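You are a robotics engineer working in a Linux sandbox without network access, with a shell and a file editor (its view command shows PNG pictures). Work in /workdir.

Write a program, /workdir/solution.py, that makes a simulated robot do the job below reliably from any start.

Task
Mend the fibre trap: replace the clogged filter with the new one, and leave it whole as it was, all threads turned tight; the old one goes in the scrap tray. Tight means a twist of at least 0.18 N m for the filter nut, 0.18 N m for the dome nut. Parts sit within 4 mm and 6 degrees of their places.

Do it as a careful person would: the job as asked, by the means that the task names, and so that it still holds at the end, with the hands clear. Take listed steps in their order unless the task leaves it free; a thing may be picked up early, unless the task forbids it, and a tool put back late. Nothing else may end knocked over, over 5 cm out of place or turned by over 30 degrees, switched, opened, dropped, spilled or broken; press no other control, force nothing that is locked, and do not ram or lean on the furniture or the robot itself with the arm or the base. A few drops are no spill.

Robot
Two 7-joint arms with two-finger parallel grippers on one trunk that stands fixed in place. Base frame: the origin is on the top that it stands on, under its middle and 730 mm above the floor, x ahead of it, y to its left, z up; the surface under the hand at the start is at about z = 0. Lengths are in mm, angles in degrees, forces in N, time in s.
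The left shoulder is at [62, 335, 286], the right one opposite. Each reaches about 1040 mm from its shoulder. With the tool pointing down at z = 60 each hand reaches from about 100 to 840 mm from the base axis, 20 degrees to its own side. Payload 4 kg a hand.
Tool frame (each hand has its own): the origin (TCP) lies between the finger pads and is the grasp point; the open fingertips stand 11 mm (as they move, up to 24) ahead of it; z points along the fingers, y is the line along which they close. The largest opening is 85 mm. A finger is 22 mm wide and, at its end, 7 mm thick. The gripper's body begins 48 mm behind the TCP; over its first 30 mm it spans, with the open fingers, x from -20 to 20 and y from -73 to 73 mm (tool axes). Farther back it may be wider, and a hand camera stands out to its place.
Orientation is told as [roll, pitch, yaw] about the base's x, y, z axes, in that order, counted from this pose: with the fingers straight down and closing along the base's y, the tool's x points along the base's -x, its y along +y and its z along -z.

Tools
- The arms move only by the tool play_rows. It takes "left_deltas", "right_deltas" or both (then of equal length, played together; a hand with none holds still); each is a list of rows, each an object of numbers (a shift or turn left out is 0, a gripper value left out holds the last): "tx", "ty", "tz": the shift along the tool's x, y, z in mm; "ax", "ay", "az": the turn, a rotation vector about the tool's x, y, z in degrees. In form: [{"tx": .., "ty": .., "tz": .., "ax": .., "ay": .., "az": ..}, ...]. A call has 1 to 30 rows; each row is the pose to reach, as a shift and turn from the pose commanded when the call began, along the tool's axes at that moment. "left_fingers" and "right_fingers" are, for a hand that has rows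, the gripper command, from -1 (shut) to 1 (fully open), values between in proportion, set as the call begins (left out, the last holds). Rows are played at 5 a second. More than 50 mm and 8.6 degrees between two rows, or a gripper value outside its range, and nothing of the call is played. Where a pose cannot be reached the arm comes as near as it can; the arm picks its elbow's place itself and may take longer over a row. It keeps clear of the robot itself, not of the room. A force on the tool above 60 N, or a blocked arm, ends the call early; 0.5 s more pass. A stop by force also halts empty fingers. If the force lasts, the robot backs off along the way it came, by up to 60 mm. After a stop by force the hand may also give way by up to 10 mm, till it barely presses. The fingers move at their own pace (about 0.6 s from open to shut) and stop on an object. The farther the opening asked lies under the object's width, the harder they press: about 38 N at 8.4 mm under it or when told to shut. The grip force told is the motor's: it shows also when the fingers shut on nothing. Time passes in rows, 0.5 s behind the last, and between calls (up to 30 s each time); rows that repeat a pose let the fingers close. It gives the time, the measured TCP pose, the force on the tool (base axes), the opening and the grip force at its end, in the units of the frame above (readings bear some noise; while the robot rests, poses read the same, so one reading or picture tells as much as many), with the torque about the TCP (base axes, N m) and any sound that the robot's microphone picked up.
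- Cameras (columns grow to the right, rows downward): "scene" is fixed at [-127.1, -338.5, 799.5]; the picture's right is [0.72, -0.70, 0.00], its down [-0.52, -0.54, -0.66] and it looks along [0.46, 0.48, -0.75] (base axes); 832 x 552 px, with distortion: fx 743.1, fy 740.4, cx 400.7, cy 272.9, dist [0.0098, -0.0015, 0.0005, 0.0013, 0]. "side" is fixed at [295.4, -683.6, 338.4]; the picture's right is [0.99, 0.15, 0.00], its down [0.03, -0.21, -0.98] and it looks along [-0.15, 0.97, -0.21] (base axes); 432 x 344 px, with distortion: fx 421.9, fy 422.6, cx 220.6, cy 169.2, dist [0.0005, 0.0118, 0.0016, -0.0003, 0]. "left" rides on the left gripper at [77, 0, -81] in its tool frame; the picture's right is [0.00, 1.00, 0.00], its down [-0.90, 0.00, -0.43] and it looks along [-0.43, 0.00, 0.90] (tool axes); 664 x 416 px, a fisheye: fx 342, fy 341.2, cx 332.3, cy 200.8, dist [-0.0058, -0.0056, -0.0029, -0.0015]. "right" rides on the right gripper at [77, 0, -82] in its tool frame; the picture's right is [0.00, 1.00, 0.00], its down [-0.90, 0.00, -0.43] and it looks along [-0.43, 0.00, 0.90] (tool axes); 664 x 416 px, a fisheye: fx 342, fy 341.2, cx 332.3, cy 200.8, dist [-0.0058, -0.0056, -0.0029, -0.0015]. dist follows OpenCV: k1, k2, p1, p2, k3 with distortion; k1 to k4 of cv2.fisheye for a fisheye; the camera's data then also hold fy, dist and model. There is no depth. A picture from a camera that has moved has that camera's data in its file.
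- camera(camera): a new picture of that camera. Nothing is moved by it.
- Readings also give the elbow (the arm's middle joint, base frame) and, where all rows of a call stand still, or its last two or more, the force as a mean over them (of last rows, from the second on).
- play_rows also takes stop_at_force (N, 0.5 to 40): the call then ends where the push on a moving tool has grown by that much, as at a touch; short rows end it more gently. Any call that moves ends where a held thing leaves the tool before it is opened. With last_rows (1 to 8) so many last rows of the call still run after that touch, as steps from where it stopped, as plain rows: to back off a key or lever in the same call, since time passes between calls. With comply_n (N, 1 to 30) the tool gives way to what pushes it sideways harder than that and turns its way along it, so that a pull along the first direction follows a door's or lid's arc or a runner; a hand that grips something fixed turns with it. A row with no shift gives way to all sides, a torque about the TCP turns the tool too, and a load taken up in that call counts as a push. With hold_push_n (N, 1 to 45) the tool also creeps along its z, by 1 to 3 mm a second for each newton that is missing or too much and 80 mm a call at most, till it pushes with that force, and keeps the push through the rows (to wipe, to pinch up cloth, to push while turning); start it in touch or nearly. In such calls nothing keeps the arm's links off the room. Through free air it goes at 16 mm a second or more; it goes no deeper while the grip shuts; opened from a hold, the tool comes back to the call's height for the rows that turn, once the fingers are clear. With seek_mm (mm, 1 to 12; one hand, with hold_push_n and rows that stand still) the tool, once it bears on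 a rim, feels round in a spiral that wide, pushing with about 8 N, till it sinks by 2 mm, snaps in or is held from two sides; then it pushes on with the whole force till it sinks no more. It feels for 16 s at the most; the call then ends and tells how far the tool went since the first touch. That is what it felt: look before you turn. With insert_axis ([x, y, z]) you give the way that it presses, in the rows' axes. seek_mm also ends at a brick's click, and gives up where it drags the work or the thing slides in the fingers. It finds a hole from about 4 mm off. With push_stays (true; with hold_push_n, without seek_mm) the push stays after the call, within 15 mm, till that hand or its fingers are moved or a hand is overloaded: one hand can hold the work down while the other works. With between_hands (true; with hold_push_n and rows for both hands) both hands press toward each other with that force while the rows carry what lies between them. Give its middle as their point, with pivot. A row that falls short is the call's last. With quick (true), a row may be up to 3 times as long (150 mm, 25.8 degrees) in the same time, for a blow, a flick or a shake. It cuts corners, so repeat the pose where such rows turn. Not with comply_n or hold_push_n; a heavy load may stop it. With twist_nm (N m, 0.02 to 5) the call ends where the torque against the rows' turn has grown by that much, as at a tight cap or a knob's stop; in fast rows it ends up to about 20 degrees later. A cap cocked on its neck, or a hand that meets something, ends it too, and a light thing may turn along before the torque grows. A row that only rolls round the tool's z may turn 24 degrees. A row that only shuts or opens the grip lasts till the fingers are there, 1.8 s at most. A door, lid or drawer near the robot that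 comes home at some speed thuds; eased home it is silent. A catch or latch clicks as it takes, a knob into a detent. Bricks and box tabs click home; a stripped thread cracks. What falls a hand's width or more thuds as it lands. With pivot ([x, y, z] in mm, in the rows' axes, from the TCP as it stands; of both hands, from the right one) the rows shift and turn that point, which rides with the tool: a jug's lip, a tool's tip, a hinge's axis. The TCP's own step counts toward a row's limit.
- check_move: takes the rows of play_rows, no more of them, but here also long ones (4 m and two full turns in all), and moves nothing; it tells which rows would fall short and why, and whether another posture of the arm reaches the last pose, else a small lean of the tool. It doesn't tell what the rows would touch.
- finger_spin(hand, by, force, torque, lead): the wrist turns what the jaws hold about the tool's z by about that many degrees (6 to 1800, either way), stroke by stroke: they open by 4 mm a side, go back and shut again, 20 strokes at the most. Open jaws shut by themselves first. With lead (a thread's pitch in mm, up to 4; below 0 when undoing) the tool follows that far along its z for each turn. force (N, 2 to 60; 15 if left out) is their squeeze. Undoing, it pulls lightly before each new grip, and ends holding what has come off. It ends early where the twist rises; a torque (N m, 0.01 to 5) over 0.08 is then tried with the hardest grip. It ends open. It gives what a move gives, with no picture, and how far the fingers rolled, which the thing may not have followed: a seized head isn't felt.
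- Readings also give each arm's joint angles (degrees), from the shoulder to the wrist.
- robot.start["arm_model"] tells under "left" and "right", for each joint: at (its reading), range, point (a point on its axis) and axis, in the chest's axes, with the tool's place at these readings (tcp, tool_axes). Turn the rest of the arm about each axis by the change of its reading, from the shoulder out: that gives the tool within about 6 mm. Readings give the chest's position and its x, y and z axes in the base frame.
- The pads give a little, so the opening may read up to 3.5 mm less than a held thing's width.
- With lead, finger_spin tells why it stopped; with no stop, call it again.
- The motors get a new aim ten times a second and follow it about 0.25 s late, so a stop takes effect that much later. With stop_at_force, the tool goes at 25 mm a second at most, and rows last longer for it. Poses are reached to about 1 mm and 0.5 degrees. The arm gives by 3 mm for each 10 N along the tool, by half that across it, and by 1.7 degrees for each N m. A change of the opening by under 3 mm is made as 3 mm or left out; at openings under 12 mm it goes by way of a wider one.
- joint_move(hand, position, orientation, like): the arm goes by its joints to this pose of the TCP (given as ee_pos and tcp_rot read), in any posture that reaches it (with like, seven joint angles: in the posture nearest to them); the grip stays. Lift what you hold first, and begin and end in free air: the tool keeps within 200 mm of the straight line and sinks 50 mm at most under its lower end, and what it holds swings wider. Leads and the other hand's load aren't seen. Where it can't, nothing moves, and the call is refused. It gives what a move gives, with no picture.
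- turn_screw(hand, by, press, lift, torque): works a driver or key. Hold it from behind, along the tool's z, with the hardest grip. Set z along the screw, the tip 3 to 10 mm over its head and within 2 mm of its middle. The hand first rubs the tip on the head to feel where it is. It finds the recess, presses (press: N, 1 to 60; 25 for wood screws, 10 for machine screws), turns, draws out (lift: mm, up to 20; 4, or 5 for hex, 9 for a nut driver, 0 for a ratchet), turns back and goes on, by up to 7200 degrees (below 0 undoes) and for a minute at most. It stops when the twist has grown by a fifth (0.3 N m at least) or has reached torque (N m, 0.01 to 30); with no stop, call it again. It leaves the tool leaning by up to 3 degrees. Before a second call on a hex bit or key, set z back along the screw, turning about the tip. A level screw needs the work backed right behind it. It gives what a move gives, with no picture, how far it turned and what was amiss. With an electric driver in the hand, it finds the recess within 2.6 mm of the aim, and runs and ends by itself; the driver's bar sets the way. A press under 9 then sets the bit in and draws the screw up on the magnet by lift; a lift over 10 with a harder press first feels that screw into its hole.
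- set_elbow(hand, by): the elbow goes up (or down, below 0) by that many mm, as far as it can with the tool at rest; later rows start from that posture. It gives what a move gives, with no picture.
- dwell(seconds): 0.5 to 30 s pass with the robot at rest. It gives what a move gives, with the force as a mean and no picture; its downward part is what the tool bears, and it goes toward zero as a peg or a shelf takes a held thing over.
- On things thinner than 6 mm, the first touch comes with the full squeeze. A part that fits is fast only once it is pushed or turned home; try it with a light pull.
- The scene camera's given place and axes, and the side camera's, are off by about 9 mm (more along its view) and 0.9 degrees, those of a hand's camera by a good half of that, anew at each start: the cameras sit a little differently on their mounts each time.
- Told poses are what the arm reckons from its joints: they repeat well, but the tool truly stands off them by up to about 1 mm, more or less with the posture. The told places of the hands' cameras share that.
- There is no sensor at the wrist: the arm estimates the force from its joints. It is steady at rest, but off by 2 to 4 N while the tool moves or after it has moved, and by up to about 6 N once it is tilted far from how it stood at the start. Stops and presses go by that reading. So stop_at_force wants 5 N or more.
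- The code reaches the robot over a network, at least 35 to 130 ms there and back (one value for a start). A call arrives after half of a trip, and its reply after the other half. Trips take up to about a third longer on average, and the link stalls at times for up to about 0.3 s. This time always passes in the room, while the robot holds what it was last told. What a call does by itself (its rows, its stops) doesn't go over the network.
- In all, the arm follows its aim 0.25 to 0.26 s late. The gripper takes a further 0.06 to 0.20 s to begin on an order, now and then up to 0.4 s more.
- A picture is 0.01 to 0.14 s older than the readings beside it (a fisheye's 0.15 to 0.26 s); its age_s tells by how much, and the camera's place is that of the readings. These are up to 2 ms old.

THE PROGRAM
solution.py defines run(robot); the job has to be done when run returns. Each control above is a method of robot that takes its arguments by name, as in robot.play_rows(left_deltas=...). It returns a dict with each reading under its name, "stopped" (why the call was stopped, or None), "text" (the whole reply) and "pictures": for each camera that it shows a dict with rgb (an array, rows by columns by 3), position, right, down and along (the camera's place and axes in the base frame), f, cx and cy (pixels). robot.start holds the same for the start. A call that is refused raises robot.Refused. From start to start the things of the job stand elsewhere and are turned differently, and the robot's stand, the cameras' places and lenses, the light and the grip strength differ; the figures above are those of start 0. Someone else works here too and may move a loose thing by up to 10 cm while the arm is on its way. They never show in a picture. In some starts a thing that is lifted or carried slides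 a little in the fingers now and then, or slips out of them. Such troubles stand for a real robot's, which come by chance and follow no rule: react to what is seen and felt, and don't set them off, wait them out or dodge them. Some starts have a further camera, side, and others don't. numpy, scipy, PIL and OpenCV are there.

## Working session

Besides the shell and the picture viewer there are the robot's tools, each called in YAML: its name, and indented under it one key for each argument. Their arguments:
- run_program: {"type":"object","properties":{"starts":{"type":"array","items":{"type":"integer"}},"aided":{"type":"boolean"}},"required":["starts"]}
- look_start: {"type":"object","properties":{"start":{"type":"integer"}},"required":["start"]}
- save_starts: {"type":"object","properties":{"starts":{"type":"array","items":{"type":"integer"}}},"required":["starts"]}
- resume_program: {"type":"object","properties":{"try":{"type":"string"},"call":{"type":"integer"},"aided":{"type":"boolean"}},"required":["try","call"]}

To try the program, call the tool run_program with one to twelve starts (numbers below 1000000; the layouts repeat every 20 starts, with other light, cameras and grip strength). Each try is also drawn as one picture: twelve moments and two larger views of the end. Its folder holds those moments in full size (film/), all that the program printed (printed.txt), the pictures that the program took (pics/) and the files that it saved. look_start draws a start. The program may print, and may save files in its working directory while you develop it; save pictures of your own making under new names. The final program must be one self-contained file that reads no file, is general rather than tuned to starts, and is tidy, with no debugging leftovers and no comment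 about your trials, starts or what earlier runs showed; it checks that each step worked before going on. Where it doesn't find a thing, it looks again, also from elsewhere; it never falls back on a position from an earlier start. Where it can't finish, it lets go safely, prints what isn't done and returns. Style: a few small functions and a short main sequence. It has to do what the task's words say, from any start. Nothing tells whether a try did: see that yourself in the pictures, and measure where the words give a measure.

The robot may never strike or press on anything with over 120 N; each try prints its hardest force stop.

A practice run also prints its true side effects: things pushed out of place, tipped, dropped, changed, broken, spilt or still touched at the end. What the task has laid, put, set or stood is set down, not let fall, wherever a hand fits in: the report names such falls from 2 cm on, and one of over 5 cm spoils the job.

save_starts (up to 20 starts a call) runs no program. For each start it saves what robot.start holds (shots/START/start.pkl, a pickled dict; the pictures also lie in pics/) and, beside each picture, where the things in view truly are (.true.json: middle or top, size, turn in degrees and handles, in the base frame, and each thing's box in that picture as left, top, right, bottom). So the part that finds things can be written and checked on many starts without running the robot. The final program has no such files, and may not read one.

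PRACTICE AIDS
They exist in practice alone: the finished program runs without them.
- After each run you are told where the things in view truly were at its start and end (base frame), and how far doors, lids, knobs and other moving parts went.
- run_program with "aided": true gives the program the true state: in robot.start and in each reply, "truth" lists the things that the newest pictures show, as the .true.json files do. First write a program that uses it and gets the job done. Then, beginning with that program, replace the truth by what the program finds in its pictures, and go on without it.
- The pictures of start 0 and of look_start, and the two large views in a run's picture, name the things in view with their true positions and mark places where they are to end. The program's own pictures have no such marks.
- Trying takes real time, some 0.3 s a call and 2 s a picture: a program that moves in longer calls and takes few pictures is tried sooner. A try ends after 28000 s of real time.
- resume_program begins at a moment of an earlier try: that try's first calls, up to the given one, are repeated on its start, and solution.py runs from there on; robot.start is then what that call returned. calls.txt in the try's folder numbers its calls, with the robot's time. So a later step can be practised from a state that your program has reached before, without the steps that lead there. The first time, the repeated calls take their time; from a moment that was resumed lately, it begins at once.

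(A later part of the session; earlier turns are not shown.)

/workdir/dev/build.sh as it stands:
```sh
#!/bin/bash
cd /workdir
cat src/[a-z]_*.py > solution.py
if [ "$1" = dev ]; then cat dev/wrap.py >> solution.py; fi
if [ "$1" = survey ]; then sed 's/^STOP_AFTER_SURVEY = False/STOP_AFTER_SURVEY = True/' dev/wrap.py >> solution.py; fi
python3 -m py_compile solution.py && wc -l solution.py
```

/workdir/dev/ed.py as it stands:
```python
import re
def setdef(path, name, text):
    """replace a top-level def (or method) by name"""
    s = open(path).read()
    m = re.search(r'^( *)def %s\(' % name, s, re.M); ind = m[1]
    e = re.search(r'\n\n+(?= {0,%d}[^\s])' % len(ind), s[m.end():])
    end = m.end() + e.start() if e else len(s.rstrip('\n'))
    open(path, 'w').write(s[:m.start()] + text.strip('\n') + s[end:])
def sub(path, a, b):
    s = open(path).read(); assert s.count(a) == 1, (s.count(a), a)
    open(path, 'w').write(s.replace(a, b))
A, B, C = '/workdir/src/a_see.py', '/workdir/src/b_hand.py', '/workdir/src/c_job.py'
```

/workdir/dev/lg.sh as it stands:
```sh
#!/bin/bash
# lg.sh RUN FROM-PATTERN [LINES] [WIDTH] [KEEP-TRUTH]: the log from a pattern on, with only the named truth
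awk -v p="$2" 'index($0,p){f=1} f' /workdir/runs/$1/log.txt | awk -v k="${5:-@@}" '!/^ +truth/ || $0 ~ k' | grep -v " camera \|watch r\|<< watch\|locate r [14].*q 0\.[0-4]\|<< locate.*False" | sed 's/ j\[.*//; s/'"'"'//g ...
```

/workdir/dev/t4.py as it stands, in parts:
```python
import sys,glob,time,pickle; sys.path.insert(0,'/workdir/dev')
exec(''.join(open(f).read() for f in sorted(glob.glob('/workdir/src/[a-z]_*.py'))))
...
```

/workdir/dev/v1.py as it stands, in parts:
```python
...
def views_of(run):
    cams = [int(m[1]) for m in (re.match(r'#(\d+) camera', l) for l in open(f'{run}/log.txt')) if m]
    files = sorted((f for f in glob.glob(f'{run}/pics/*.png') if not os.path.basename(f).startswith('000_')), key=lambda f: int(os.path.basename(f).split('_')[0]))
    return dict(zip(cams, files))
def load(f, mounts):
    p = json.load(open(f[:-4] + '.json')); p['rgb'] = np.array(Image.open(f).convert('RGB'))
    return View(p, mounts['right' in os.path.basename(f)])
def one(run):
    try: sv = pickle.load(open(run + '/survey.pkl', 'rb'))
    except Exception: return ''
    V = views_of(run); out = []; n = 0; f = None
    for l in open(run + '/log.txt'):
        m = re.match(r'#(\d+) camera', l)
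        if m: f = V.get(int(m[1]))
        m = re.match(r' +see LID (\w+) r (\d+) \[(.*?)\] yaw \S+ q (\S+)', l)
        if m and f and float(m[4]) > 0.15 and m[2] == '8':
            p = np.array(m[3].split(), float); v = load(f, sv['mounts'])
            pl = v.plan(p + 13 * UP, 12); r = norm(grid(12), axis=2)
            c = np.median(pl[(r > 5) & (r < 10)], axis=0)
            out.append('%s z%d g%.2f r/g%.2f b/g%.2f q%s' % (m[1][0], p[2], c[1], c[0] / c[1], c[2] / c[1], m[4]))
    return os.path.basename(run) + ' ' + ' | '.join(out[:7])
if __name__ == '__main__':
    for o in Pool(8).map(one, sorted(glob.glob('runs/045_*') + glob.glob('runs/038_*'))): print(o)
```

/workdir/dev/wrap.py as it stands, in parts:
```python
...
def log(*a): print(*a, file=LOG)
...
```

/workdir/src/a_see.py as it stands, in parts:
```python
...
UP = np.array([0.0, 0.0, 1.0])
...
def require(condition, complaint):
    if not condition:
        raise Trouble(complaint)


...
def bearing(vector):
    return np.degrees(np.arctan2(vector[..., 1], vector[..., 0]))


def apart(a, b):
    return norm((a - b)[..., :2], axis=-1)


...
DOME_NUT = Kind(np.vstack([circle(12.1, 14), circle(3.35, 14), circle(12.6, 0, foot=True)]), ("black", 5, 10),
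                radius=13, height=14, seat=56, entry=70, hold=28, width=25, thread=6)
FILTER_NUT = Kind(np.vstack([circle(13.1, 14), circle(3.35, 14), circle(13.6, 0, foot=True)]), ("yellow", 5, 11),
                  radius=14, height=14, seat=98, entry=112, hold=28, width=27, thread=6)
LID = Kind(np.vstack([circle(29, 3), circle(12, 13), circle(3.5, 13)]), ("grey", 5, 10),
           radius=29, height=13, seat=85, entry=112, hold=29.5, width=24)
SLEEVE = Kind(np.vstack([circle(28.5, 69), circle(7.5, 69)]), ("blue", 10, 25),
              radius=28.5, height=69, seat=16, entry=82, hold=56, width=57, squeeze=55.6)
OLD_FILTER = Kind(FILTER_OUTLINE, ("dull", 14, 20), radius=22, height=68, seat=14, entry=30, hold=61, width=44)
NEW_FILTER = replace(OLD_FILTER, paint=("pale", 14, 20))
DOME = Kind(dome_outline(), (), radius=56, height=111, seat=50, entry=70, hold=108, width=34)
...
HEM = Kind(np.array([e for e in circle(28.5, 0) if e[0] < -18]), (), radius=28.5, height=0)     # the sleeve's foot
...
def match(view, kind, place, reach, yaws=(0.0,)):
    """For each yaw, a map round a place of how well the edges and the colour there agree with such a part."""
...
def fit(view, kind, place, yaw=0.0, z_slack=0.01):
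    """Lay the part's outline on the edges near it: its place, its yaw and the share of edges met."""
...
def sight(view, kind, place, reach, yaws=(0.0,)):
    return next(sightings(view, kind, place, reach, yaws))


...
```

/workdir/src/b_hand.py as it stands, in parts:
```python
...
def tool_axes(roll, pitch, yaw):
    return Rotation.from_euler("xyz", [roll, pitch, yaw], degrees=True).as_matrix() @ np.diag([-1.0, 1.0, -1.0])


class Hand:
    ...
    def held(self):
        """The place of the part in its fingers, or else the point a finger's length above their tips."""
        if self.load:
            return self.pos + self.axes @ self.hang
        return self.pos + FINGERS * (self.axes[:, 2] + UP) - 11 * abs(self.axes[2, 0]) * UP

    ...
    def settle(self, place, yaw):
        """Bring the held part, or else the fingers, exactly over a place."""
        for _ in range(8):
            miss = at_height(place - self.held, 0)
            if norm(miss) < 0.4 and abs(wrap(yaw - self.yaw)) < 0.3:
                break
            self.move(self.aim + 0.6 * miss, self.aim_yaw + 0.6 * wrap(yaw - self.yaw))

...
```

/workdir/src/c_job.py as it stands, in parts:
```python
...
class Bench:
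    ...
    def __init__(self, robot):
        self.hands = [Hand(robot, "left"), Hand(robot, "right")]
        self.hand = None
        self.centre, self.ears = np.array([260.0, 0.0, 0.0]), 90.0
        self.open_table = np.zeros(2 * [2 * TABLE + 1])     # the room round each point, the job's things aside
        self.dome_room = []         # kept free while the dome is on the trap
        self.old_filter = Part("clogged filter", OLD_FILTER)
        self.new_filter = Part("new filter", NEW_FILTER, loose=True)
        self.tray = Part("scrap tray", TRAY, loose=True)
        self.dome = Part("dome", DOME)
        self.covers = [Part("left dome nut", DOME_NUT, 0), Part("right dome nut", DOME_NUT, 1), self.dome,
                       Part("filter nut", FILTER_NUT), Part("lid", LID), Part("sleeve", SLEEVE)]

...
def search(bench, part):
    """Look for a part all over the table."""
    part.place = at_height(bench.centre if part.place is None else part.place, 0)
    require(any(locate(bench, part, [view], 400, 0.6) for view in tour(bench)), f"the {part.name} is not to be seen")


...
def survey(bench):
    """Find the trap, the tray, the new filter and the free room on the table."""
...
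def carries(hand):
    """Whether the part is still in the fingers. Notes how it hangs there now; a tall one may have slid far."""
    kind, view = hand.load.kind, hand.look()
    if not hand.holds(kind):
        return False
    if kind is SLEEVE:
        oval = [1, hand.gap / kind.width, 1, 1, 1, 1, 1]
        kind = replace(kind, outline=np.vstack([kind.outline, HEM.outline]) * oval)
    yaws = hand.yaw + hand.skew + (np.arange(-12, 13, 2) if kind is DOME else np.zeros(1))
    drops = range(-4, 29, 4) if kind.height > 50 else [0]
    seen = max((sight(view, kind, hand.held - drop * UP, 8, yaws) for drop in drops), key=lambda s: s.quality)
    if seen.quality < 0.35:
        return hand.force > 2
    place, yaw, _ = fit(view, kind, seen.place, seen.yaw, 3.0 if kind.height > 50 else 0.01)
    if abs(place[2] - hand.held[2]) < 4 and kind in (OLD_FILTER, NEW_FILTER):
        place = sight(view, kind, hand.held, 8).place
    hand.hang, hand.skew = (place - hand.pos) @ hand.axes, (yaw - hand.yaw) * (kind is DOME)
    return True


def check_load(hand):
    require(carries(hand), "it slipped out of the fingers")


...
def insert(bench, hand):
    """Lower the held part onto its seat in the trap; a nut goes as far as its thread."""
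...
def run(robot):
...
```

```bash
cd /workdir; grep -n "hang \[-0.57  1.12 28.29" runs/047_start93/log.txt; dev/lg.sh 047_start93 "hang [-0.57  1.12 28.29" 48 170 "filter nut"
```

```text
643:   load filter nut hang [-0.57  1.12 28.29] skew 0.00 share 0.63 gap 26.0 err [ 0.59 -0.45 -0.2 ] tyaw 22.0 tilt 0
load filter nut hang [-0.57  1.12 28.29] skew 0.00 share 0.63 gap 26.0 err [ 0.59 -0.45 -0.2 ] tyaw 22.0 tilt 0
#328 t1819.0 R 5x[0,0,-162,0]  -> [70.2,119.9,216] [-0.2,0.2,-134.9] F[1.2,0.3,-1.2] gap 25.6/37.2
truth filter nut [70,120,201] yaw 23.0 tilt 0 [194,208]
#329 t1820.8 R 6x[55.7,181.8,1,0]  -> [237.7,30.6,214] [-0.3,0.1,-135] F[-0.8,-0.1,-0.7] gap 25.6/36.8
truth filter nut [237,31,199] yaw 23.0 tilt 0 [192,206]
#330 t1822.6 R 6x[0,0,0,-45.2]  -> [237.6,30.8,214.2] [0.1,0.3,-89.9] F[0,1.7,-0.1] gap 25.6/36.5
truth filter nut [238,31,199] yaw 68.0 tilt 0 [192,206]
#331 t1823.4 R 1x[-0.7,0.8,-1,0]  -> [238.4,30.5,215.2] [0.1,0.3,-90] F[0.2,2.5,-1] gap 25.6/36.7
truth filter nut [238,30,200] yaw 67.0 tilt 0 [193,207]
>> insert . right @331
load filter nut hang [-7.16  0.74 28.26] skew 0.00 share 0.63 gap 25.6 err [ 1.09 -6.41 -6.09] tyaw 67.0 tilt 0
#334 t1825.6 R 1x[3.8,-0.4,0,-0]  -> [237.9,34.5,214.8] [0.1,0.3,-90] F[0.5,1.1,-2.1] gap 25.6/36.6
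truth filter nut [238,34,200] yaw 68.0 tilt 0 [193,207]
#335 t1826.4 R 1x[1.4,-0.1,0,-0]  -> [238.3,35.2,215.1] [0.1,0.3,-90] F[-0.4,0.3,-2.8] gap 25.6/36.8
truth filter nut [238,35,200] yaw 67.0 tilt 0 [193,207]
#336 t1827.2 R 1x[1,-0.4,0,-0]  -> [237.7,36.5,214.7] [0.1,0.3,-90] F[-1.1,0.4,-2.3] gap 25.6/37.0
truth filter nut [238,36,199] yaw 68.0 tilt 0 [192,206]
#337 t1828.0 R 1x[0.2,-0,0,-0]  -> [237.8,36.3,214.7] [0.1,0.3,-90] F[-1.1,0.4,-2.4] gap 25.6/37.2
#338 t1828.8 R 1x[0.4,-0.1,0,-0]  -> [237.8,36.3,214.7] [0.1,0.3,-90] F[-1,0.3,-2.4] gap 25.6/36.7
#339 t1829.6 R 1x[0.4,-0.1,0,-0]  -> [237.5,37.9,214.7] [0.1,0.3,-90] F[-1.7,0,-0.4] gap 25.6/36.7
truth filter nut [237,38,199] yaw 68.0 tilt 0 [192,206]
#340 t1830.4 R 1x[-0.6,0.1,0,-0]  -> [236.9,36.8,214.5] [0.1,0.3,-90] F[-1.6,-0.1,-0.5] gap 25.6/36.5
truth filter nut [237,36,199] yaw 67.0 tilt 0 [192,206]
#341 t1831.2 R 1x[0.1,0.5,0,-0]  -> [238.2,37.3,214.6] [0.1,0.3,-90] F[-0.2,-0.6,-0.5] gap 25.6/37.5
truth filter nut [238,37,199] yaw 67.0 tilt 0 [192,206]
#342 t1834.6 R 14x[0,0,68.3,0] {saf: 10} -> [238,36.8,146.8] [0.1,0.2,-90] F[-0.4,-0.4,-0.2] gap 25.6/36.8
truth filter nut [238,37,131] yaw 67.0 tilt 0 [124,138]
truth filter nut [238,37,132] yaw 67.0 tilt 0 [125,139]
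load filter nut hang [-6.99  0.99 28.26] skew 0.00 share 0.62 gap 25.6 err [ 1.14 -6.84 -5.99] tyaw 67.0 tilt 0
#345 t1836.7 R 1x[-0.2,-0.4,0,-0]  -> [238.1,36.9,147.3] [0.1,0.3,-90] F[-0.4,-0.5,-0.3] gap 25.6/36.8
#346 t1837.6 R 1x[-0.1,-0.4,0,-0]  -> [236.5,36.8,146.9] [0.1,0.3,-90] F[-1.2,0.1,-0.2] gap 25.6/37.2
truth filter nut [236,36,132] yaw 68.0 tilt 0 [125,139]
#347 t1838.4 R 1x[-0,0.6,0,-0]  -> [238.2,36.9,146.9] [0.1,0.3,-90] F[-2.4,-0.7,-1.2] gap 25.6/37.5
#348 t1839.2 R 1x[-0.1,-0.5,0,-0]  -> [237,36.9,147.2] [0.1,0.3,-90] F[-0.6,0.1,0.2] gap 25.6/37.0
truth filter nut [237,37,132] yaw 67.0 tilt 0 [125,139]
#349 t1840.0 R 1x[-0.1,0.3,0,-0]  -> [237.7,36.4,146.7] [0.1,0.3,-90] F[-0.7,-0.6,0.2] gap 25.6/37.2
truth filter nut [238,36,131] yaw 67.0 tilt 0 [124,138]
#350 t1840.8 R 1x[0.2,-0.2,0,-0]  -> [237.6,36.5,146.8] [0.1,0.3,-90] F[-0.6,-0.5,0.2] gap 25.6/36.4
#351 t1844.1 R 12x[0,0,17.5,0] {saf: 7} -> [237.2,36.9,133.3] [0.1,0.3,-90] F[0.3,-0.1,-2.1] gap 25.6/37.1
| stopped in row 12 (right hand): force; 
truth filter nut [237,36,118] yaw 67.0 tilt 0 [111,125]
#352 t1845.3 R 2x[0,0,0,0] {gap: 41} -> [237.2,36.9,133.3] [0.1,0.3,-90] F[0.6,0.1,-2.4] gap 40.8/0.0
truth filter nut [319,85,14] yaw -9.0 tilt 87 [-6,34]
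#353 t1846.5 R 3x[0.1,0,-20.8,-0]  -> [237.7,36.9,154.5] [-0.1,-0.1,-90] F[-0.4,-0.1,-1.1] gap 40.8/0.1
truth filter nut [351,99,7] yaw -149.0 tilt 0 [0,14]
see FILTER_NUT confirm r 8 [237.8   21.74 104.  ] yaw 0.0 q -0.00 d [-0.68 -8.16 -0.  ] err [-113.2   -77.26  104.  ] tyaw -149.0 tilt 0
!! insert the filter nut is not where it should be @355
!! refit the filter nut is not where it should be @355
```

```bash
cd /workdir && cat > dev/v3.py <<'E'
import sys; sys.path.insert(0, '/workdir/dev')
from v1 import *
import collections
KINDS = {'left dome nut': DOME_NUT, 'right dome nut': DOME_NUT, 'filter nut': FILTER_NUT, 'lid': LID, 'sleeve': SLEEVE, 'clogged filter': OLD_FILTER, 'new filter': NEW_FILTER, 'dome': DOME}
def cases(run):
    sv = pickle.load(open((run if os.path.exists(run + '/survey.pkl') else 'runs/045_' + run.split('_')[1]) + '/survey.pkl', 'rb'))
    V = views_of(run)
    for l in open(run + '/log.txt'):
        m = re.match(r'#(\d+) camera', l)
        if m: n = int(m[1]); f = V.get(n)
        m = re.search(r'-> (\[.*?\]) (\[.*?\]) F.* gap (\S+)/(\S+)', l)
        if m: pos, rot, gap, force = np.array(eval(m[1])), eval(m[2]), float(m[3]), float(m[4])
        m = re.match(r' +load (.*) hang \[(.*?)\] skew (\S+) share', l)
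        if m and f: yield n, KINDS[m[1]], m[1], load(f, sv['mounts']), pos, rot, gap, force, np.array(m[2].split(), float), float(m[3])
def one(run):
    out = []
    for n, kind, name, view, pos, rot, gap, force, hang, skew in cases(run):
        axes = tool_axes(*rot); held = pos + axes @ hang
        if kind is SLEEVE: kind = replace(kind, outline=np.vstack([kind.outline, HEM.outline]) * [1, gap / kind.width, 1, 1, 1, 1, 1])
        yaws = rot[2] + skew + (np.arange(-2, 3, 2) if kind is DOME else np.zeros(1))
        ss = [sight(view, kind, held - d * UP, 8, yaws) for d in range(-24, 29, 4)]
        s = max(ss, key=lambda s: s.quality)
        p, y, q = fit(view, kind, s.place, s.yaw, 3.0)
        out.append((name.replace('left ', '').replace('right ', ''), run[5:], n, ss[6].quality, s.quality, s.place[2] - held[2], p[2] - held[2], hang[0] if abs(rot[1]) < 5 else 0))
    return out
if __name__ == '__main__':
    res = sum(Pool(8).map(one, sorted(glob.glob('runs/045_*') + glob.glob('runs/038_*')) + ['runs/047_start93']), [])
    pickle.dump(res, open('dev/v3.pkl', 'wb'))
    for name in sorted({r[0] for r in res}):
        R = [r for r in res if r[0] == name]; a = np.array([r[3:] for r in R])
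        print(name, len(R), 'q0 min/5%% %.2f %.2f' % (a[:, 0].min(), np.percentile(a[:, 0], 5)), 'dz', np.percentile(a[:, 3], [0, 5, 50, 95, 100]).round(1), 'hx', np.percentile(a[:, 4], [0, 5, 50, 95, 100]).round(1))
        if name != 'sleeve':
            for r in [r for r in R if abs(r[6]) > 3 or abs(r[7]) > 2.2 or r[3] < 0.4][:12]: print('    ', r[1:3], np.round(r[3:], 2))
E
time python3 dev/v3.py
```

```text
clogged filter 44 q0 min/5% 0.59 0.62 dz [-3.  -2.9 -1.5 -0.5 -0.2] hx [-2.2 -0.7 -0.   0.8  1.8]
dome 102 q0 min/5% 0.00 0.51 dz [-26.5  -0.5  -0.    0.5  24. ] hx [-2.5 -0.8 -0.2  0.5  1.8]
     ('038_start66', 369) [ 0.65  0.65 -0.    0.04 -2.47]
     ('047_start93', 551) [  0.17   0.64 -24.   -25.06   0.  ]
     ('047_start93', 605) [  0.28   0.69 -24.   -24.63  -0.11]
     ('047_start93', 611) [ 0.    0.   24.   24.    0.08]
     ('047_start93', 616) [  0.22   0.32 -28.   -26.51  -0.16]
dome nut 201 q0 min/5% 0.00 0.45 dz [-24.1  -8.7   1.7   4.   24. ] hx [-5.7 -0.9  0.3  1.7  2.4]
     ('038_start60', 188) [ 0.53  0.55 -8.   -8.67  0.46]
     ('038_start60', 326) [ 0.59  0.59 -8.   -6.53  0.71]
     ('038_start60', 1126) [ 0.57  0.59 -8.   -8.    0.  ]
     ('038_start60', 1273) [ 0.54  0.56 -8.   -6.52  0.53]
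     ('038_start61', 320) [ 0.53  0.57 -8.   -7.98  0.72]
     ('038_start62', 1104) [ 0.58  0.63  4.    4.37 -0.19]
     ('038_start62', 1239) [ 0.62  0.63 -8.   -6.1   0.34]
     ('038_start62', 1246) [0.6  0.61 4.   4.61 0.99]
     ('038_start63', 186) [ 0.52  0.54 -8.   -8.71  0.21]
     ('038_start63', 1049) [0.57 0.64 4.   3.72 0.11]
     ('038_start63', 1060) [ 0.58  0.66  4.    4.02 -0.26]
     ('038_start64', 184) [ 0.55  0.56 -8.   -9.07  0.78]
filter nut 111 q0 min/5% -0.00 0.00 dz [-23.1  -5.7   1.9   3.8  24.2] hx [-7.2 -1.6 -0.3  0.6  0.8]
     ('038_start60', 964) [ 0.63  0.63 -4.   -3.84 -0.39]
     ('038_start60', 970) [ 0.58  0.58 -4.   -4.53  0.77]
     ('038_start62', 428) [ 0.58  0.64 -8.   -6.86 -0.58]
     ('038_start63', 882) [ 0.55  0.58 -4.   -4.18  0.16]
     ('038_start65', 900) [ 0.61  0.63 -4.   -4.27  0.42]
     ('038_start66', 802) [0.71 0.71 0.   3.19 0.34]
     ('038_start68', 455) [ 0.57  0.58  4.    3.94 -0.81]
     ('045_start84', 442) [ 0.55  0.57 -4.   -4.45 -1.16]
     ('045_start84', 768) [ 0.58  0.59 -4.   -4.47  0.16]
     ('045_start84', 774) [ 0.54  0.57 -4.   -3.4   0.63]
     ('045_start84', 777) [0.57 0.57 4.   3.55 0.63]
     ('045_start85', 798) [ 0.6   0.61  4.    3.42 -0.89]
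lid 120 q0 min/5% 0.00 0.52 dz [-30.1  -2.8   0.4   3.1  24. ] hx [-2.4 -1.6 -0.1  1.4  2.6]
     ('038_start61', 489) [ 0.5   0.51  4.    3.54 -0.24]
     ('038_start64', 586) [ 0.6   0.6  -4.   -3.82  0.37]
     ('038_start64', 593) [ 0.6   0.6   4.    3.57 -0.04]
     ('038_start64', 631) [ 0.6   0.6   4.    3.23 -1.11]
     ('038_start64', 643) [ 0.58  0.62  4.    3.04 -0.54]
     ('038_start68', 582) [ 0.52  0.52  0.    0.3  -2.37]
     ('038_start71', 506) [ 0.54  0.54 -4.   -3.03  0.24]
     ('045_start84', 478) [ 0.58  0.58  4.    3.2  -1.11]
     ('045_start88', 501) [0.58 0.6  4.   3.24 0.32]
     ('045_start90', 805) [0.55 0.57 4.   3.05 0.42]
     ('045_start94', 752) [0.63 0.63 0.   0.07 2.42]
     ('045_start94', 757) [0.6  0.6  0.   2.01 2.55]
new filter 66 q0 min/5% 0.36 0.44 dz [-3.4 -2.8 -1.7 -0.3  0.1] hx [-1.5 -1.2 -0.1  0.6  1.1]
     ('038_start62', 618) [ 0.53  0.56 -4.   -3.25 -1.  ]
     ('038_start65', 706) [ 0.46  0.64 -4.   -3.42  0.57]
     ('045_start95', 651) [ 0.36  0.36 -0.   -0.36 -0.24]
     ('045_start95', 656) [ 0.37  0.37 -0.   -0.63  0.08]
sleeve 172 q0 min/5% 0.00 0.50 dz [-24.9  -1.4  -0.    4.3  24. ] hx [-5.3 -3.5 -0.4  2.1  4.9]
real	2m34.747s
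user	4m58.725s
sys	0m3.335s
```

```bash
cd /workdir && python3 - <<'E'
import sys; sys.path.insert(0,'dev')
from ed import *
sub(C, 'drops = range(-4, 29, 4) if', 'drops = range(-24, 29, 4) if')
sub(C, 'hand.held - drop * UP, 8, yaws)', 'hand.held - drop * UP, 14, yaws)')
sub(C, '''    check_load(hand)
    hand.settle(place, bearing(''', '''    check_load(hand)
    require(abs(hand.hang[0]) < 3 or not hand.load.loose, "it has slid in the fingers")
    hand.settle(place, bearing(''')
E
cat > dev/v4.py <<'E'
from v3 import *
def one(run):
    out = []
    for n, kind, name, view, pos, rot, gap, force, hang, skew in cases(run):
        if kind.height > 50: continue
        held = pos + tool_axes(*rot) @ hang
        a, b = sight(view, kind, held, 8), sight(view, kind, held, 14)
        if apart(a.place, b.place) > 0.7 or b.quality < 0.45: out.append((name, run[5:], n, round(a.quality, 2), round(b.quality, 2), apart(a.place, b.place).round(1)))
    return out
for r in sum(Pool(8).map(one, sorted(glob.glob('runs/045_*') + glob.glob('runs/038_*'))), []): print(r)
E
python3 dev/v4.py; dev/build.sh dev; nproc
```

```text
('left dome nut', '038_start73', 179, 0.44, 0.44, np.float64(0.0))
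('left dome nut', '045_start88', 168, 0.45, 0.45, np.float64(0.0))
('filter nut', '045_start94', 798, 0.44, 0.44, np.float64(0.0))
('left dome nut', '045_start96', 1181, 0.43, 0.43, np.float64(0.0))
('left dome nut', '045_start98', 1119, 0.41, 0.41, np.float64(0.0))
1189 solution.py
2
```

run_program:
  starts: [100,101,102,103,104,105,106,107,108,109,113,114]

```text
start 100: the program ran to its end; ended at 2613 s after 1207 calls; force stops 0; side effects: none; picture: runs/048_start100/film.png
truly, at the start (base frame, mm): new filter middle [295.0, -162.0, 34.0], turned 53.0 degrees; foam sleeve middle [237.0, 30.0, 51.0], turned -90.0 degrees; filter lid middle [237.0, 30.0, 92.0], turned -90.0 degrees; trap dome middle [237.0, 30.0, 106.0], turned -90.0 degrees; filter nut middle [237.0, 30.0, 105.0], turned -90.0 degrees; dome nut middle [237.0, 118.0, 63.0], turned -90.0 degrees; dome nut middle [237.0, -58.0, 63.0], turned -90.0 degrees; scrap tray top [336.0, 334.0, 4.0], turned -105.0 degrees; fibre trap leaflet middle [483.0, -1.0, 133.0], turned -90.0 degrees; clamp bar middle [247.0, -327.0, 21.0], turned 0.0 degrees; scrap tray middle [336.0, 334.0, 15.0], turned -105.0 degrees; clamp bar middle [247.0, -375.0, 21.0], turned 0.0 degrees; strip holder middle [247.0, -393.0, 9.0], turned -90.0 degrees; heating strip middle [247.0, -420.0, 19.0], turned 0.0 degrees
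truly, at the end (base frame, mm): new filter middle [237.0, 29.0, 48.0], turned 9.0 degrees; foam sleeve middle [238.0, 30.0, 51.0], turned -88.0 degrees; filter lid middle [237.0, 30.0, 91.0], turned -90.0 degrees; trap dome middle [237.0, 29.0, 106.0], turned -90.0 degrees; filter nut middle [237.0, 30.0, 105.0], turned -164.0 degrees; dome nut middle [237.0, 118.0, 63.0], turned -38.0 degrees; dome nut middle [237.0, -58.0, 63.0], turned -30.0 degrees; clogged filter middle [355.0, 337.0, 38.0], turned -1.0 degrees; scrap tray top [336.0, 334.0, 4.0], turned -105.0 degrees
The trap is mended.
calls 1207 t 2613.0 cpu 77

start 101: the program ran to its end; ended at 2888 s after 1358 calls; force stops 0; side effects: none; picture: runs/048_start101/film.png
truly, at the start (base frame, mm): new filter middle [223.0, -208.0, 34.0], turned -86.0 degrees; foam sleeve middle [237.0, -20.0, 51.0], turned -90.0 degrees; filter lid middle [237.0, -20.0, 92.0], turned -90.0 degrees; trap dome middle [237.0, -20.0, 106.0], turned -90.0 degrees; filter nut middle [237.0, -20.0, 105.0], turned -90.0 degrees; dome nut middle [237.0, 68.0, 63.0], turned -90.0 degrees; dome nut middle [237.0, -108.0, 63.0], turned -90.0 degrees; scrap tray top [364.0, 250.0, 4.0], turned -75.0 degrees; fibre trap leaflet middle [484.0, -125.0, 133.0], turned -96.0 degrees; scrap tray middle [364.0, 250.0, 15.0], turned -75.0 degrees; clamp bar middle [247.0, -377.0, 21.0], turned 0.0 degrees
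truly, at the end (base frame, mm): new filter middle [237.0, -20.0, 48.0], turned -101.0 degrees; foam sleeve middle [237.0, -20.0, 51.0], turned -82.0 degrees; filter lid middle [237.0, -19.0, 91.0], turned -82.0 degrees; trap dome middle [237.0, -19.0, 106.0], turned -90.0 degrees; filter nut middle [237.0, -20.0, 105.0], turned 118.0 degrees; dome nut middle [237.0, 68.0, 63.0], turned -38.0 degrees; dome nut middle [237.0, -108.0, 63.0], turned -48.0 degrees; clogged filter middle [371.0, 250.0, 38.0], turned 2.0 degrees; scrap tray top [364.0, 250.0, 4.0], turned -75.0 degrees
refit: the right dome nut is not where it should be
The trap is mended.
calls 1358 t 2888.1 cpu 85

start 102: the program ran to its end; ended at 2546 s after 1221 calls; force stops 0; side effects: none; picture: runs/048_start102/film.png
truly, at the start (base frame, mm): new filter middle [111.0, -106.0, 34.0], turned -25.0 degrees; foam sleeve middle [237.0, 30.0, 51.0], turned -90.0 degrees; filter lid middle [237.0, 30.0, 92.0], turned -90.0 degrees; trap dome middle [237.0, 30.0, 106.0], turned -90.0 degrees; filter nut middle [237.0, 30.0, 105.0], turned -90.0 degrees; dome nut middle [237.0, 118.0, 63.0], turned -90.0 degrees; dome nut middle [237.0, -58.0, 63.0], turned -90.0 degrees; scrap tray top [240.0, 245.0, 4.0], turned -125.0 degrees; fibre trap leaflet middle [528.0, 110.0, 133.0], turned -90.0 degrees; scrap tray middle [240.0, 245.0, 15.0], turned -125.0 degrees
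truly, at the end (base frame, mm): new filter middle [237.0, 30.0, 48.0], turned -40.0 degrees; foam sleeve middle [238.0, 30.0, 51.0], turned 30.0 degrees; filter lid middle [237.0, 30.0, 91.0], turned -90.0 degrees; trap dome middle [237.0, 30.0, 106.0], turned -90.0 degrees; filter nut middle [237.0, 30.0, 105.0], turned 133.0 degrees; dome nut middle [237.0, 118.0, 63.0], turned -32.0 degrees; dome nut middle [237.0, -58.0, 63.0], turned -21.0 degrees; clogged filter middle [245.0, 244.0, 38.0], turned -107.0 degrees; scrap tray top [240.0, 245.0, 4.0], turned -125.0 degrees
refit: the dome is not where it should be
The trap is mended.
calls 1221 t 2545.8 cpu 95

start 103: the program ran to its end; ended at 2885 s after 1883 calls; force stops 0; side effects: none; picture: runs/048_start103/film.png
truly, at the start (base frame, mm): new filter middle [129.0, -193.0, 34.0], turned -176.0 degrees; foam sleeve middle [287.0, -70.0, 51.0], turned -90.0 degrees; filter lid middle [287.0, -70.0, 92.0], turned -90.0 degrees; trap dome middle [287.0, -70.0, 106.0], turned -90.0 degrees; filter nut middle [287.0, -70.0, 105.0], turned -90.0 degrees; dome nut middle [287.0, 18.0, 63.0], turned -90.0 degrees; dome nut middle [287.0, -158.0, 63.0], turned -90.0 degrees; scrap tray top [274.0, 129.0, 4.0], turned -102.0 degrees; fibre trap leaflet middle [489.0, -67.0, 133.0], turned -97.0 degrees; clamp bar middle [297.0, -427.0, 21.0], turned 0.0 degrees; clamp bar middle [297.0, -475.0, 21.0], turned 0.0 degrees; strip holder middle [297.0, -493.0, 9.0], turned -90.0 degrees; heating strip middle [297.0, -520.0, 19.0], turned 0.0 degrees; scrap tray middle [274.0, 129.0, 15.0], turned -102.0 degrees
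truly, at the end (base frame, mm): new filter middle [287.0, -70.0, 48.0], turned 113.0 degrees; foam sleeve middle [201.0, -223.0, 35.0], turned -14.0 degrees; filter lid middle [120.0, -121.0, 7.0], turned -75.0 degrees; trap dome middle [111.0, 140.0, 56.0], turned -60.0 degrees; filter nut middle [360.0, 270.0, 7.0], turned 69.0 degrees; dome nut middle [251.0, 258.0, 7.0], turned -7.0 degrees; dome nut middle [250.0, -249.0, 7.0], turned -7.0 degrees; clogged filter middle [278.0, 136.0, 38.0], turned -119.0 degrees; scrap tray top [274.0, 129.0, 4.0], turned -102.0 degrees
refit: it slipped out of the fingers
refit: it slipped out of the fingers
refit: it slipped out of the fingers
refit: it slipped out of the fingers
refit: it slipped out of the fingers
refit: it slipped out of the fingers
refit: it slipped out of the fingers
refit: it slipped out of the fingers
Not done: refit the sleeve, refit the lid, refit the filter nut, refit the dome, refit the right dome nut, refit the left dome nut
calls 1883 t 2885.0 cpu 69

start 104: the program ran to its end; ended at 2472 s after 1215 calls; force stops 0; side effects: none; picture: runs/048_start104/film.png
truly, at the start (base frame, mm): new filter middle [97.0, -179.0, 34.0], turned -102.0 degrees; foam sleeve middle [237.0, -20.0, 51.0], turned -90.0 degrees; filter lid middle [237.0, -20.0, 92.0], turned -90.0 degrees; trap dome middle [237.0, -20.0, 106.0], turned -90.0 degrees; filter nut middle [237.0, -20.0, 105.0], turned -90.0 degrees; dome nut middle [237.0, 68.0, 63.0], turned -90.0 degrees; dome nut middle [237.0, -108.0, 63.0], turned -90.0 degrees; scrap tray top [265.0, 233.0, 4.0], turned -92.0 degrees; fibre trap leaflet middle [481.0, -76.0, 133.0], turned -98.0 degrees; scrap tray middle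 [265.0, 233.0, 15.0], turned -92.0 degrees; clamp bar middle [247.0, -377.0, 21.0], turned 0.0 degrees
truly, at the end (base frame, mm): new filter middle [237.0, -20.0, 48.0], turned 123.0 degrees; foam sleeve middle [237.0, -19.0, 51.0], turned -90.0 degrees; filter lid middle [236.0, -20.0, 91.0], turned -96.0 degrees; trap dome middle [238.0, -20.0, 106.0], turned -90.0 degrees; filter nut middle [237.0, -20.0, 105.0], turned -107.0 degrees; dome nut middle [237.0, 68.0, 63.0], turned -36.0 degrees; dome nut middle [237.0, -108.0, 63.0], turned -24.0 degrees; clogged filter middle [264.0, 231.0, 38.0], turned -121.0 degrees; scrap tray top [265.0, 233.0, 4.0], turned -92.0 degrees
The trap is mended.
calls 1215 t 2471.9 cpu 77

start 105: the program ran to its end; ended at 2570 s after 1231 calls; force stops 0; side effects: none; picture: runs/048_start105/film.png
truly, at the start (base frame, mm): new filter middle [198.0, -135.0, 34.0], turned -175.0 degrees; foam sleeve middle [237.0, 30.0, 51.0], turned -90.0 degrees; filter lid middle [237.0, 30.0, 92.0], turned -90.0 degrees; trap dome middle [237.0, 30.0, 106.0], turned -90.0 degrees; filter nut middle [237.0, 30.0, 105.0], turned -90.0 degrees; dome nut middle [237.0, 118.0, 63.0], turned -90.0 degrees; dome nut middle [237.0, -58.0, 63.0], turned -90.0 degrees; scrap tray top [343.0, 339.0, 4.0], turned -86.0 degrees; fibre trap leaflet middle [479.0, 2.0, 133.0], turned -88.0 degrees; scrap tray middle [343.0, 339.0, 15.0], turned -86.0 degrees; clamp bar middle [247.0, -327.0, 21.0], turned 0.0 degrees; clamp bar middle [247.0, -375.0, 21.0], turned 0.0 degrees
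truly, at the end (base frame, mm): new filter middle [238.0, 30.0, 48.0], turned 79.0 degrees; foam sleeve middle [238.0, 31.0, 51.0], turned -90.0 degrees; filter lid middle [238.0, 30.0, 91.0], turned -90.0 degrees; trap dome middle [238.0, 29.0, 106.0], turned -90.0 degrees; filter nut middle [237.0, 30.0, 105.0], turned -125.0 degrees; dome nut middle [237.0, 118.0, 63.0], turned -36.0 degrees; dome nut middle [237.0, -58.0, 63.0], turned -26.0 degrees; scrap tray top [343.0, 339.0, 4.0], turned -86.0 degrees
The trap is mended.
calls 1231 t 2569.5 cpu 78

start 106: the program ran to its end; ended at 2700 s after 1340 calls; force stops 0; side effects: none; picture: runs/048_start106/film.png
truly, at the start (base frame, mm): new filter middle [62.0, -156.0, 34.0], turned -102.0 degrees; foam sleeve middle [237.0, -70.0, 51.0], turned -90.0 degrees; filter lid middle [237.0, -70.0, 92.0], turned -90.0 degrees; trap dome middle [237.0, -70.0, 106.0], turned -90.0 degrees; filter nut middle [237.0, -70.0, 105.0], turned -90.0 degrees; dome nut middle [237.0, 18.0, 63.0], turned -90.0 degrees; dome nut middle [237.0, -158.0, 63.0], turned -90.0 degrees; scrap tray top [322.0, 246.0, 4.0], turned -67.0 degrees; fibre trap leaflet middle [510.0, -72.0, 133.0], turned -89.0 degrees; clamp bar middle [247.0, -427.0, 21.0], turned 0.0 degrees; scrap tray middle [322.0, 246.0, 15.0], turned -67.0 degrees; clamp bar middle [247.0, -475.0, 21.0], turned 0.0 degrees; strip holder middle [247.0, -493.0, 9.0], turned -90.0 degrees; heating strip middle [247.0, -520.0, 19.0], turned 0.0 degrees
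truly, at the end (base frame, mm): new filter middle [238.0, -70.0, 48.0], turned -158.0 degrees; foam sleeve middle [238.0, -71.0, 51.0], turned -93.0 degrees; filter lid middle [236.0, -70.0, 91.0], turned -94.0 degrees; trap dome middle [237.0, -70.0, 106.0], turned -90.0 degrees; filter nut middle [237.0, -70.0, 105.0], turned -120.0 degrees; dome nut middle [237.0, 18.0, 63.0], turned -45.0 degrees; dome nut middle [237.0, -158.0, 63.0], turned -21.0 degrees; clogged filter middle [319.0, 242.0, 38.0], turned -121.0 degrees; scrap tray top [322.0, 246.0, 4.0], turned -67.0 degrees
remove: it slipped out of the fingers
refit: it has slid in the fingers
The trap is mended.
calls 1340 t 2700.4 cpu 90

start 107: the program ran to its end; ended at 2545 s after 1238 calls; force stops 0; side effects: none; picture: runs/048_start107/film.png
truly, at the start (base frame, mm): new filter middle [223.0, -278.0, 34.0], turned -16.0 degrees; foam sleeve middle [237.0, -20.0, 51.0], turned -90.0 degrees; filter lid middle [237.0, -20.0, 92.0], turned -90.0 degrees; trap dome middle [237.0, -20.0, 106.0], turned -90.0 degrees; filter nut middle [237.0, -20.0, 105.0], turned -90.0 degrees; dome nut middle [237.0, 68.0, 63.0], turned -90.0 degrees; dome nut middle [237.0, -108.0, 63.0], turned -90.0 degrees; scrap tray top [374.0, 275.0, 4.0], turned -125.0 degrees; fibre trap leaflet middle [494.0, -84.0, 133.0], turned -99.0 degrees; clamp bar middle [247.0, -377.0, 21.0], turned 0.0 degrees; scrap tray middle [374.0, 275.0, 15.0], turned -125.0 degrees; clamp bar middle [247.0, -425.0, 21.0], turned 0.0 degrees; strip holder middle [247.0, -443.0, 9.0], turned -90.0 degrees; heating strip middle [247.0, -470.0, 19.0], turned 0.0 degrees
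truly, at the end (base frame, mm): new filter middle [237.0, -20.0, 48.0], turned -165.0 degrees; foam sleeve middle [237.0, -21.0, 51.0], turned -90.0 degrees; filter lid middle [237.0, -20.0, 91.0], turned -69.0 degrees; trap dome middle [237.0, -19.0, 106.0], turned -90.0 degrees; filter nut middle [237.0, -20.0, 105.0], turned 71.0 degrees; dome nut middle [237.0, 68.0, 63.0], turned -26.0 degrees; dome nut middle [237.0, -108.0, 63.0], turned -21.0 degrees; clogged filter middle [379.0, 273.0, 38.0], turned -15.0 degrees; scrap tray top [374.0, 275.0, 4.0], turned -125.0 degrees
refit: the filter nut is not where it should be
The trap is mended.
calls 1238 t 2545.1 cpu 74

start 108: the program ran to its end; ended at 2609 s after 1311 calls; force stops 0; side effects: none; picture: runs/048_start108/film.png
truly, at the start (base frame, mm): new filter middle [74.0, -227.0, 34.0], turned -127.0 degrees; foam sleeve middle [287.0, -70.0, 51.0], turned -90.0 degrees; filter lid middle [287.0, -70.0, 92.0], turned -90.0 degrees; trap dome middle [287.0, -70.0, 106.0], turned -90.0 degrees; filter nut middle [287.0, -70.0, 105.0], turned -90.0 degrees; dome nut middle [287.0, 18.0, 63.0], turned -90.0 degrees; dome nut middle [287.0, -158.0, 63.0], turned -90.0 degrees; scrap tray top [296.0, 233.0, 4.0], turned -86.0 degrees; fibre trap leaflet middle [551.0, -107.0, 133.0], turned -92.0 degrees; scrap tray middle [296.0, 233.0, 15.0], turned -86.0 degrees; clamp bar middle [297.0, -427.0, 21.0], turned 0.0 degrees; clamp bar middle [297.0, -475.0, 21.0], turned 0.0 degrees
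truly, at the end (base frame, mm): new filter middle [287.0, -71.0, 48.0], turned 113.0 degrees; foam sleeve middle [288.0, -71.0, 51.0], turned -91.0 degrees; filter lid middle [287.0, -69.0, 91.0], turned -90.0 degrees; trap dome middle [287.0, -70.0, 106.0], turned -90.0 degrees; filter nut middle [287.0, -70.0, 105.0], turned 130.0 degrees; dome nut middle [287.0, 18.0, 63.0], turned -38.0 degrees; dome nut middle [287.0, -158.0, 63.0], turned -136.0 degrees; clogged filter middle [295.0, 231.0, 38.0], turned -119.0 degrees; scrap tray top [296.0, 233.0, 4.0], turned -86.0 degrees
The trap is mended.
calls 1311 t 2608.7 cpu 78

start 109: the program ran to its end; ended at 2500 s after 1226 calls; force stops 0; side effects: none; picture: runs/048_start109/film.png
truly, at the start (base frame, mm): new filter middle [164.0, -124.0, 34.0], turned -65.0 degrees; foam sleeve middle [237.0, 30.0, 51.0], turned -90.0 degrees; filter lid middle [237.0, 30.0, 92.0], turned -90.0 degrees; trap dome middle [237.0, 30.0, 106.0], turned -90.0 degrees; filter nut middle [237.0, 30.0, 105.0], turned -90.0 degrees; dome nut middle [237.0, 118.0, 63.0], turned -90.0 degrees; dome nut middle [237.0, -58.0, 63.0], turned -90.0 degrees; scrap tray top [184.0, 235.0, 4.0], turned -91.0 degrees; fibre trap leaflet middle [477.0, 70.0, 133.0], turned -78.0 degrees; scrap tray middle [184.0, 235.0, 15.0], turned -91.0 degrees; clamp bar middle [247.0, -327.0, 21.0], turned 0.0 degrees; clamp bar middle [247.0, -375.0, 21.0], turned 0.0 degrees
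truly, at the end (base frame, mm): new filter middle [238.0, 30.0, 48.0], turned -35.0 degrees; foam sleeve middle [238.0, 30.0, 51.0], turned -90.0 degrees; filter lid middle [237.0, 30.0, 91.0], turned -103.0 degrees; trap dome middle [238.0, 29.0, 106.0], turned -90.0 degrees; filter nut middle [237.0, 30.0, 105.0], turned 156.0 degrees; dome nut middle [237.0, 118.0, 63.0], turned -31.0 degrees; dome nut middle [237.0, -58.0, 63.0], turned 37.0 degrees; scrap tray top [184.0, 235.0, 4.0], turned -91.0 degrees
The trap is mended.
calls 1226 t 2500.1 cpu 92

start 113: the program ran to its end; ended at 2609 s after 1272 calls; force stops 0; side effects: none; picture: runs/048_start113/film.png
truly, at the start (base frame, mm): new filter middle [92.0, 63.0, 34.0], turned 32.0 degrees; foam sleeve middle [237.0, 30.0, 51.0], turned -90.0 degrees; filter lid middle [237.0, 30.0, 92.0], turned -90.0 degrees; trap dome middle [237.0, 30.0, 106.0], turned -90.0 degrees; filter nut middle [237.0, 30.0, 105.0], turned -90.0 degrees; dome nut middle [237.0, 118.0, 63.0], turned -90.0 degrees; dome nut middle [237.0, -58.0, 63.0], turned -90.0 degrees; scrap tray top [251.0, 265.0, 4.0], turned 50.0 degrees; fibre trap leaflet middle [490.0, -47.0, 133.0], turned -81.0 degrees; scrap tray middle [251.0, 265.0, 15.0], turned 50.0 degrees
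truly, at the end (base frame, mm): new filter middle [237.0, 30.0, 48.0], turned 47.0 degrees; foam sleeve middle [237.0, 29.0, 51.0], turned -90.0 degrees; filter lid middle [236.0, 30.0, 91.0], turned -90.0 degrees; trap dome middle [238.0, 29.0, 106.0], turned -90.0 degrees; filter nut middle [237.0, 30.0, 105.0], turned 133.0 degrees; dome nut middle [237.0, 118.0, 63.0], turned -3.0 degrees; dome nut middle [237.0, -58.0, 63.0], turned -21.0 degrees; clogged filter middle [252.0, 262.0, 38.0], turned -105.0 degrees; scrap tray top [251.0, 265.0, 4.0], turned 50.0 degrees
remove: it slipped out of the fingers
The trap is mended.
calls 1272 t 2608.6 cpu 80

start 114: the program ran to its end; ended at 2577 s after 1222 calls; force stops 0; side effects: none; picture: runs/048_start114/film.png
truly, at the start (base frame, mm): new filter middle [162.0, -261.0, 34.0], turned -92.0 degrees; foam sleeve middle [237.0, 30.0, 51.0], turned -90.0 degrees; filter lid middle [237.0, 30.0, 92.0], turned -90.0 degrees; trap dome middle [237.0, 30.0, 106.0], turned -90.0 degrees; filter nut middle [237.0, 30.0, 105.0], turned -90.0 degrees; dome nut middle [237.0, 118.0, 63.0], turned -90.0 degrees; dome nut middle [237.0, -58.0, 63.0], turned -90.0 degrees; scrap tray top [324.0, 294.0, 4.0], turned -69.0 degrees; fibre trap leaflet middle [493.0, -34.0, 133.0], turned -91.0 degrees; clamp bar middle [247.0, -327.0, 21.0], turned 0.0 degrees; clamp bar middle [247.0, -375.0, 21.0], turned 0.0 degrees; scrap tray middle [324.0, 294.0, 15.0], turned -69.0 degrees; strip holder middle [247.0, -393.0, 9.0], turned -90.0 degrees; heating strip middle [247.0, -420.0, 19.0], turned 0.0 degrees; insulating bar middle [247.0, -462.0, 25.0], turned 0.0 degrees
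truly, at the end (base frame, mm): new filter middle [238.0, 30.0, 48.0], turned 132.0 degrees; foam sleeve middle [239.0, 29.0, 51.0], turned -89.0 degrees; filter lid middle [237.0, 30.0, 91.0], turned -90.0 degrees; trap dome middle [238.0, 29.0, 106.0], turned -90.0 degrees; filter nut middle [237.0, 30.0, 105.0], turned 119.0 degrees; dome nut middle [237.0, 118.0, 63.0], turned -32.0 degrees; dome nut middle [237.0, -58.0, 63.0], turned -21.0 degrees; scrap tray top [324.0, 294.0, 4.0], turned -69.0 degrees
The trap is mended.
calls 1222 t 2577.1 cpu 85
```

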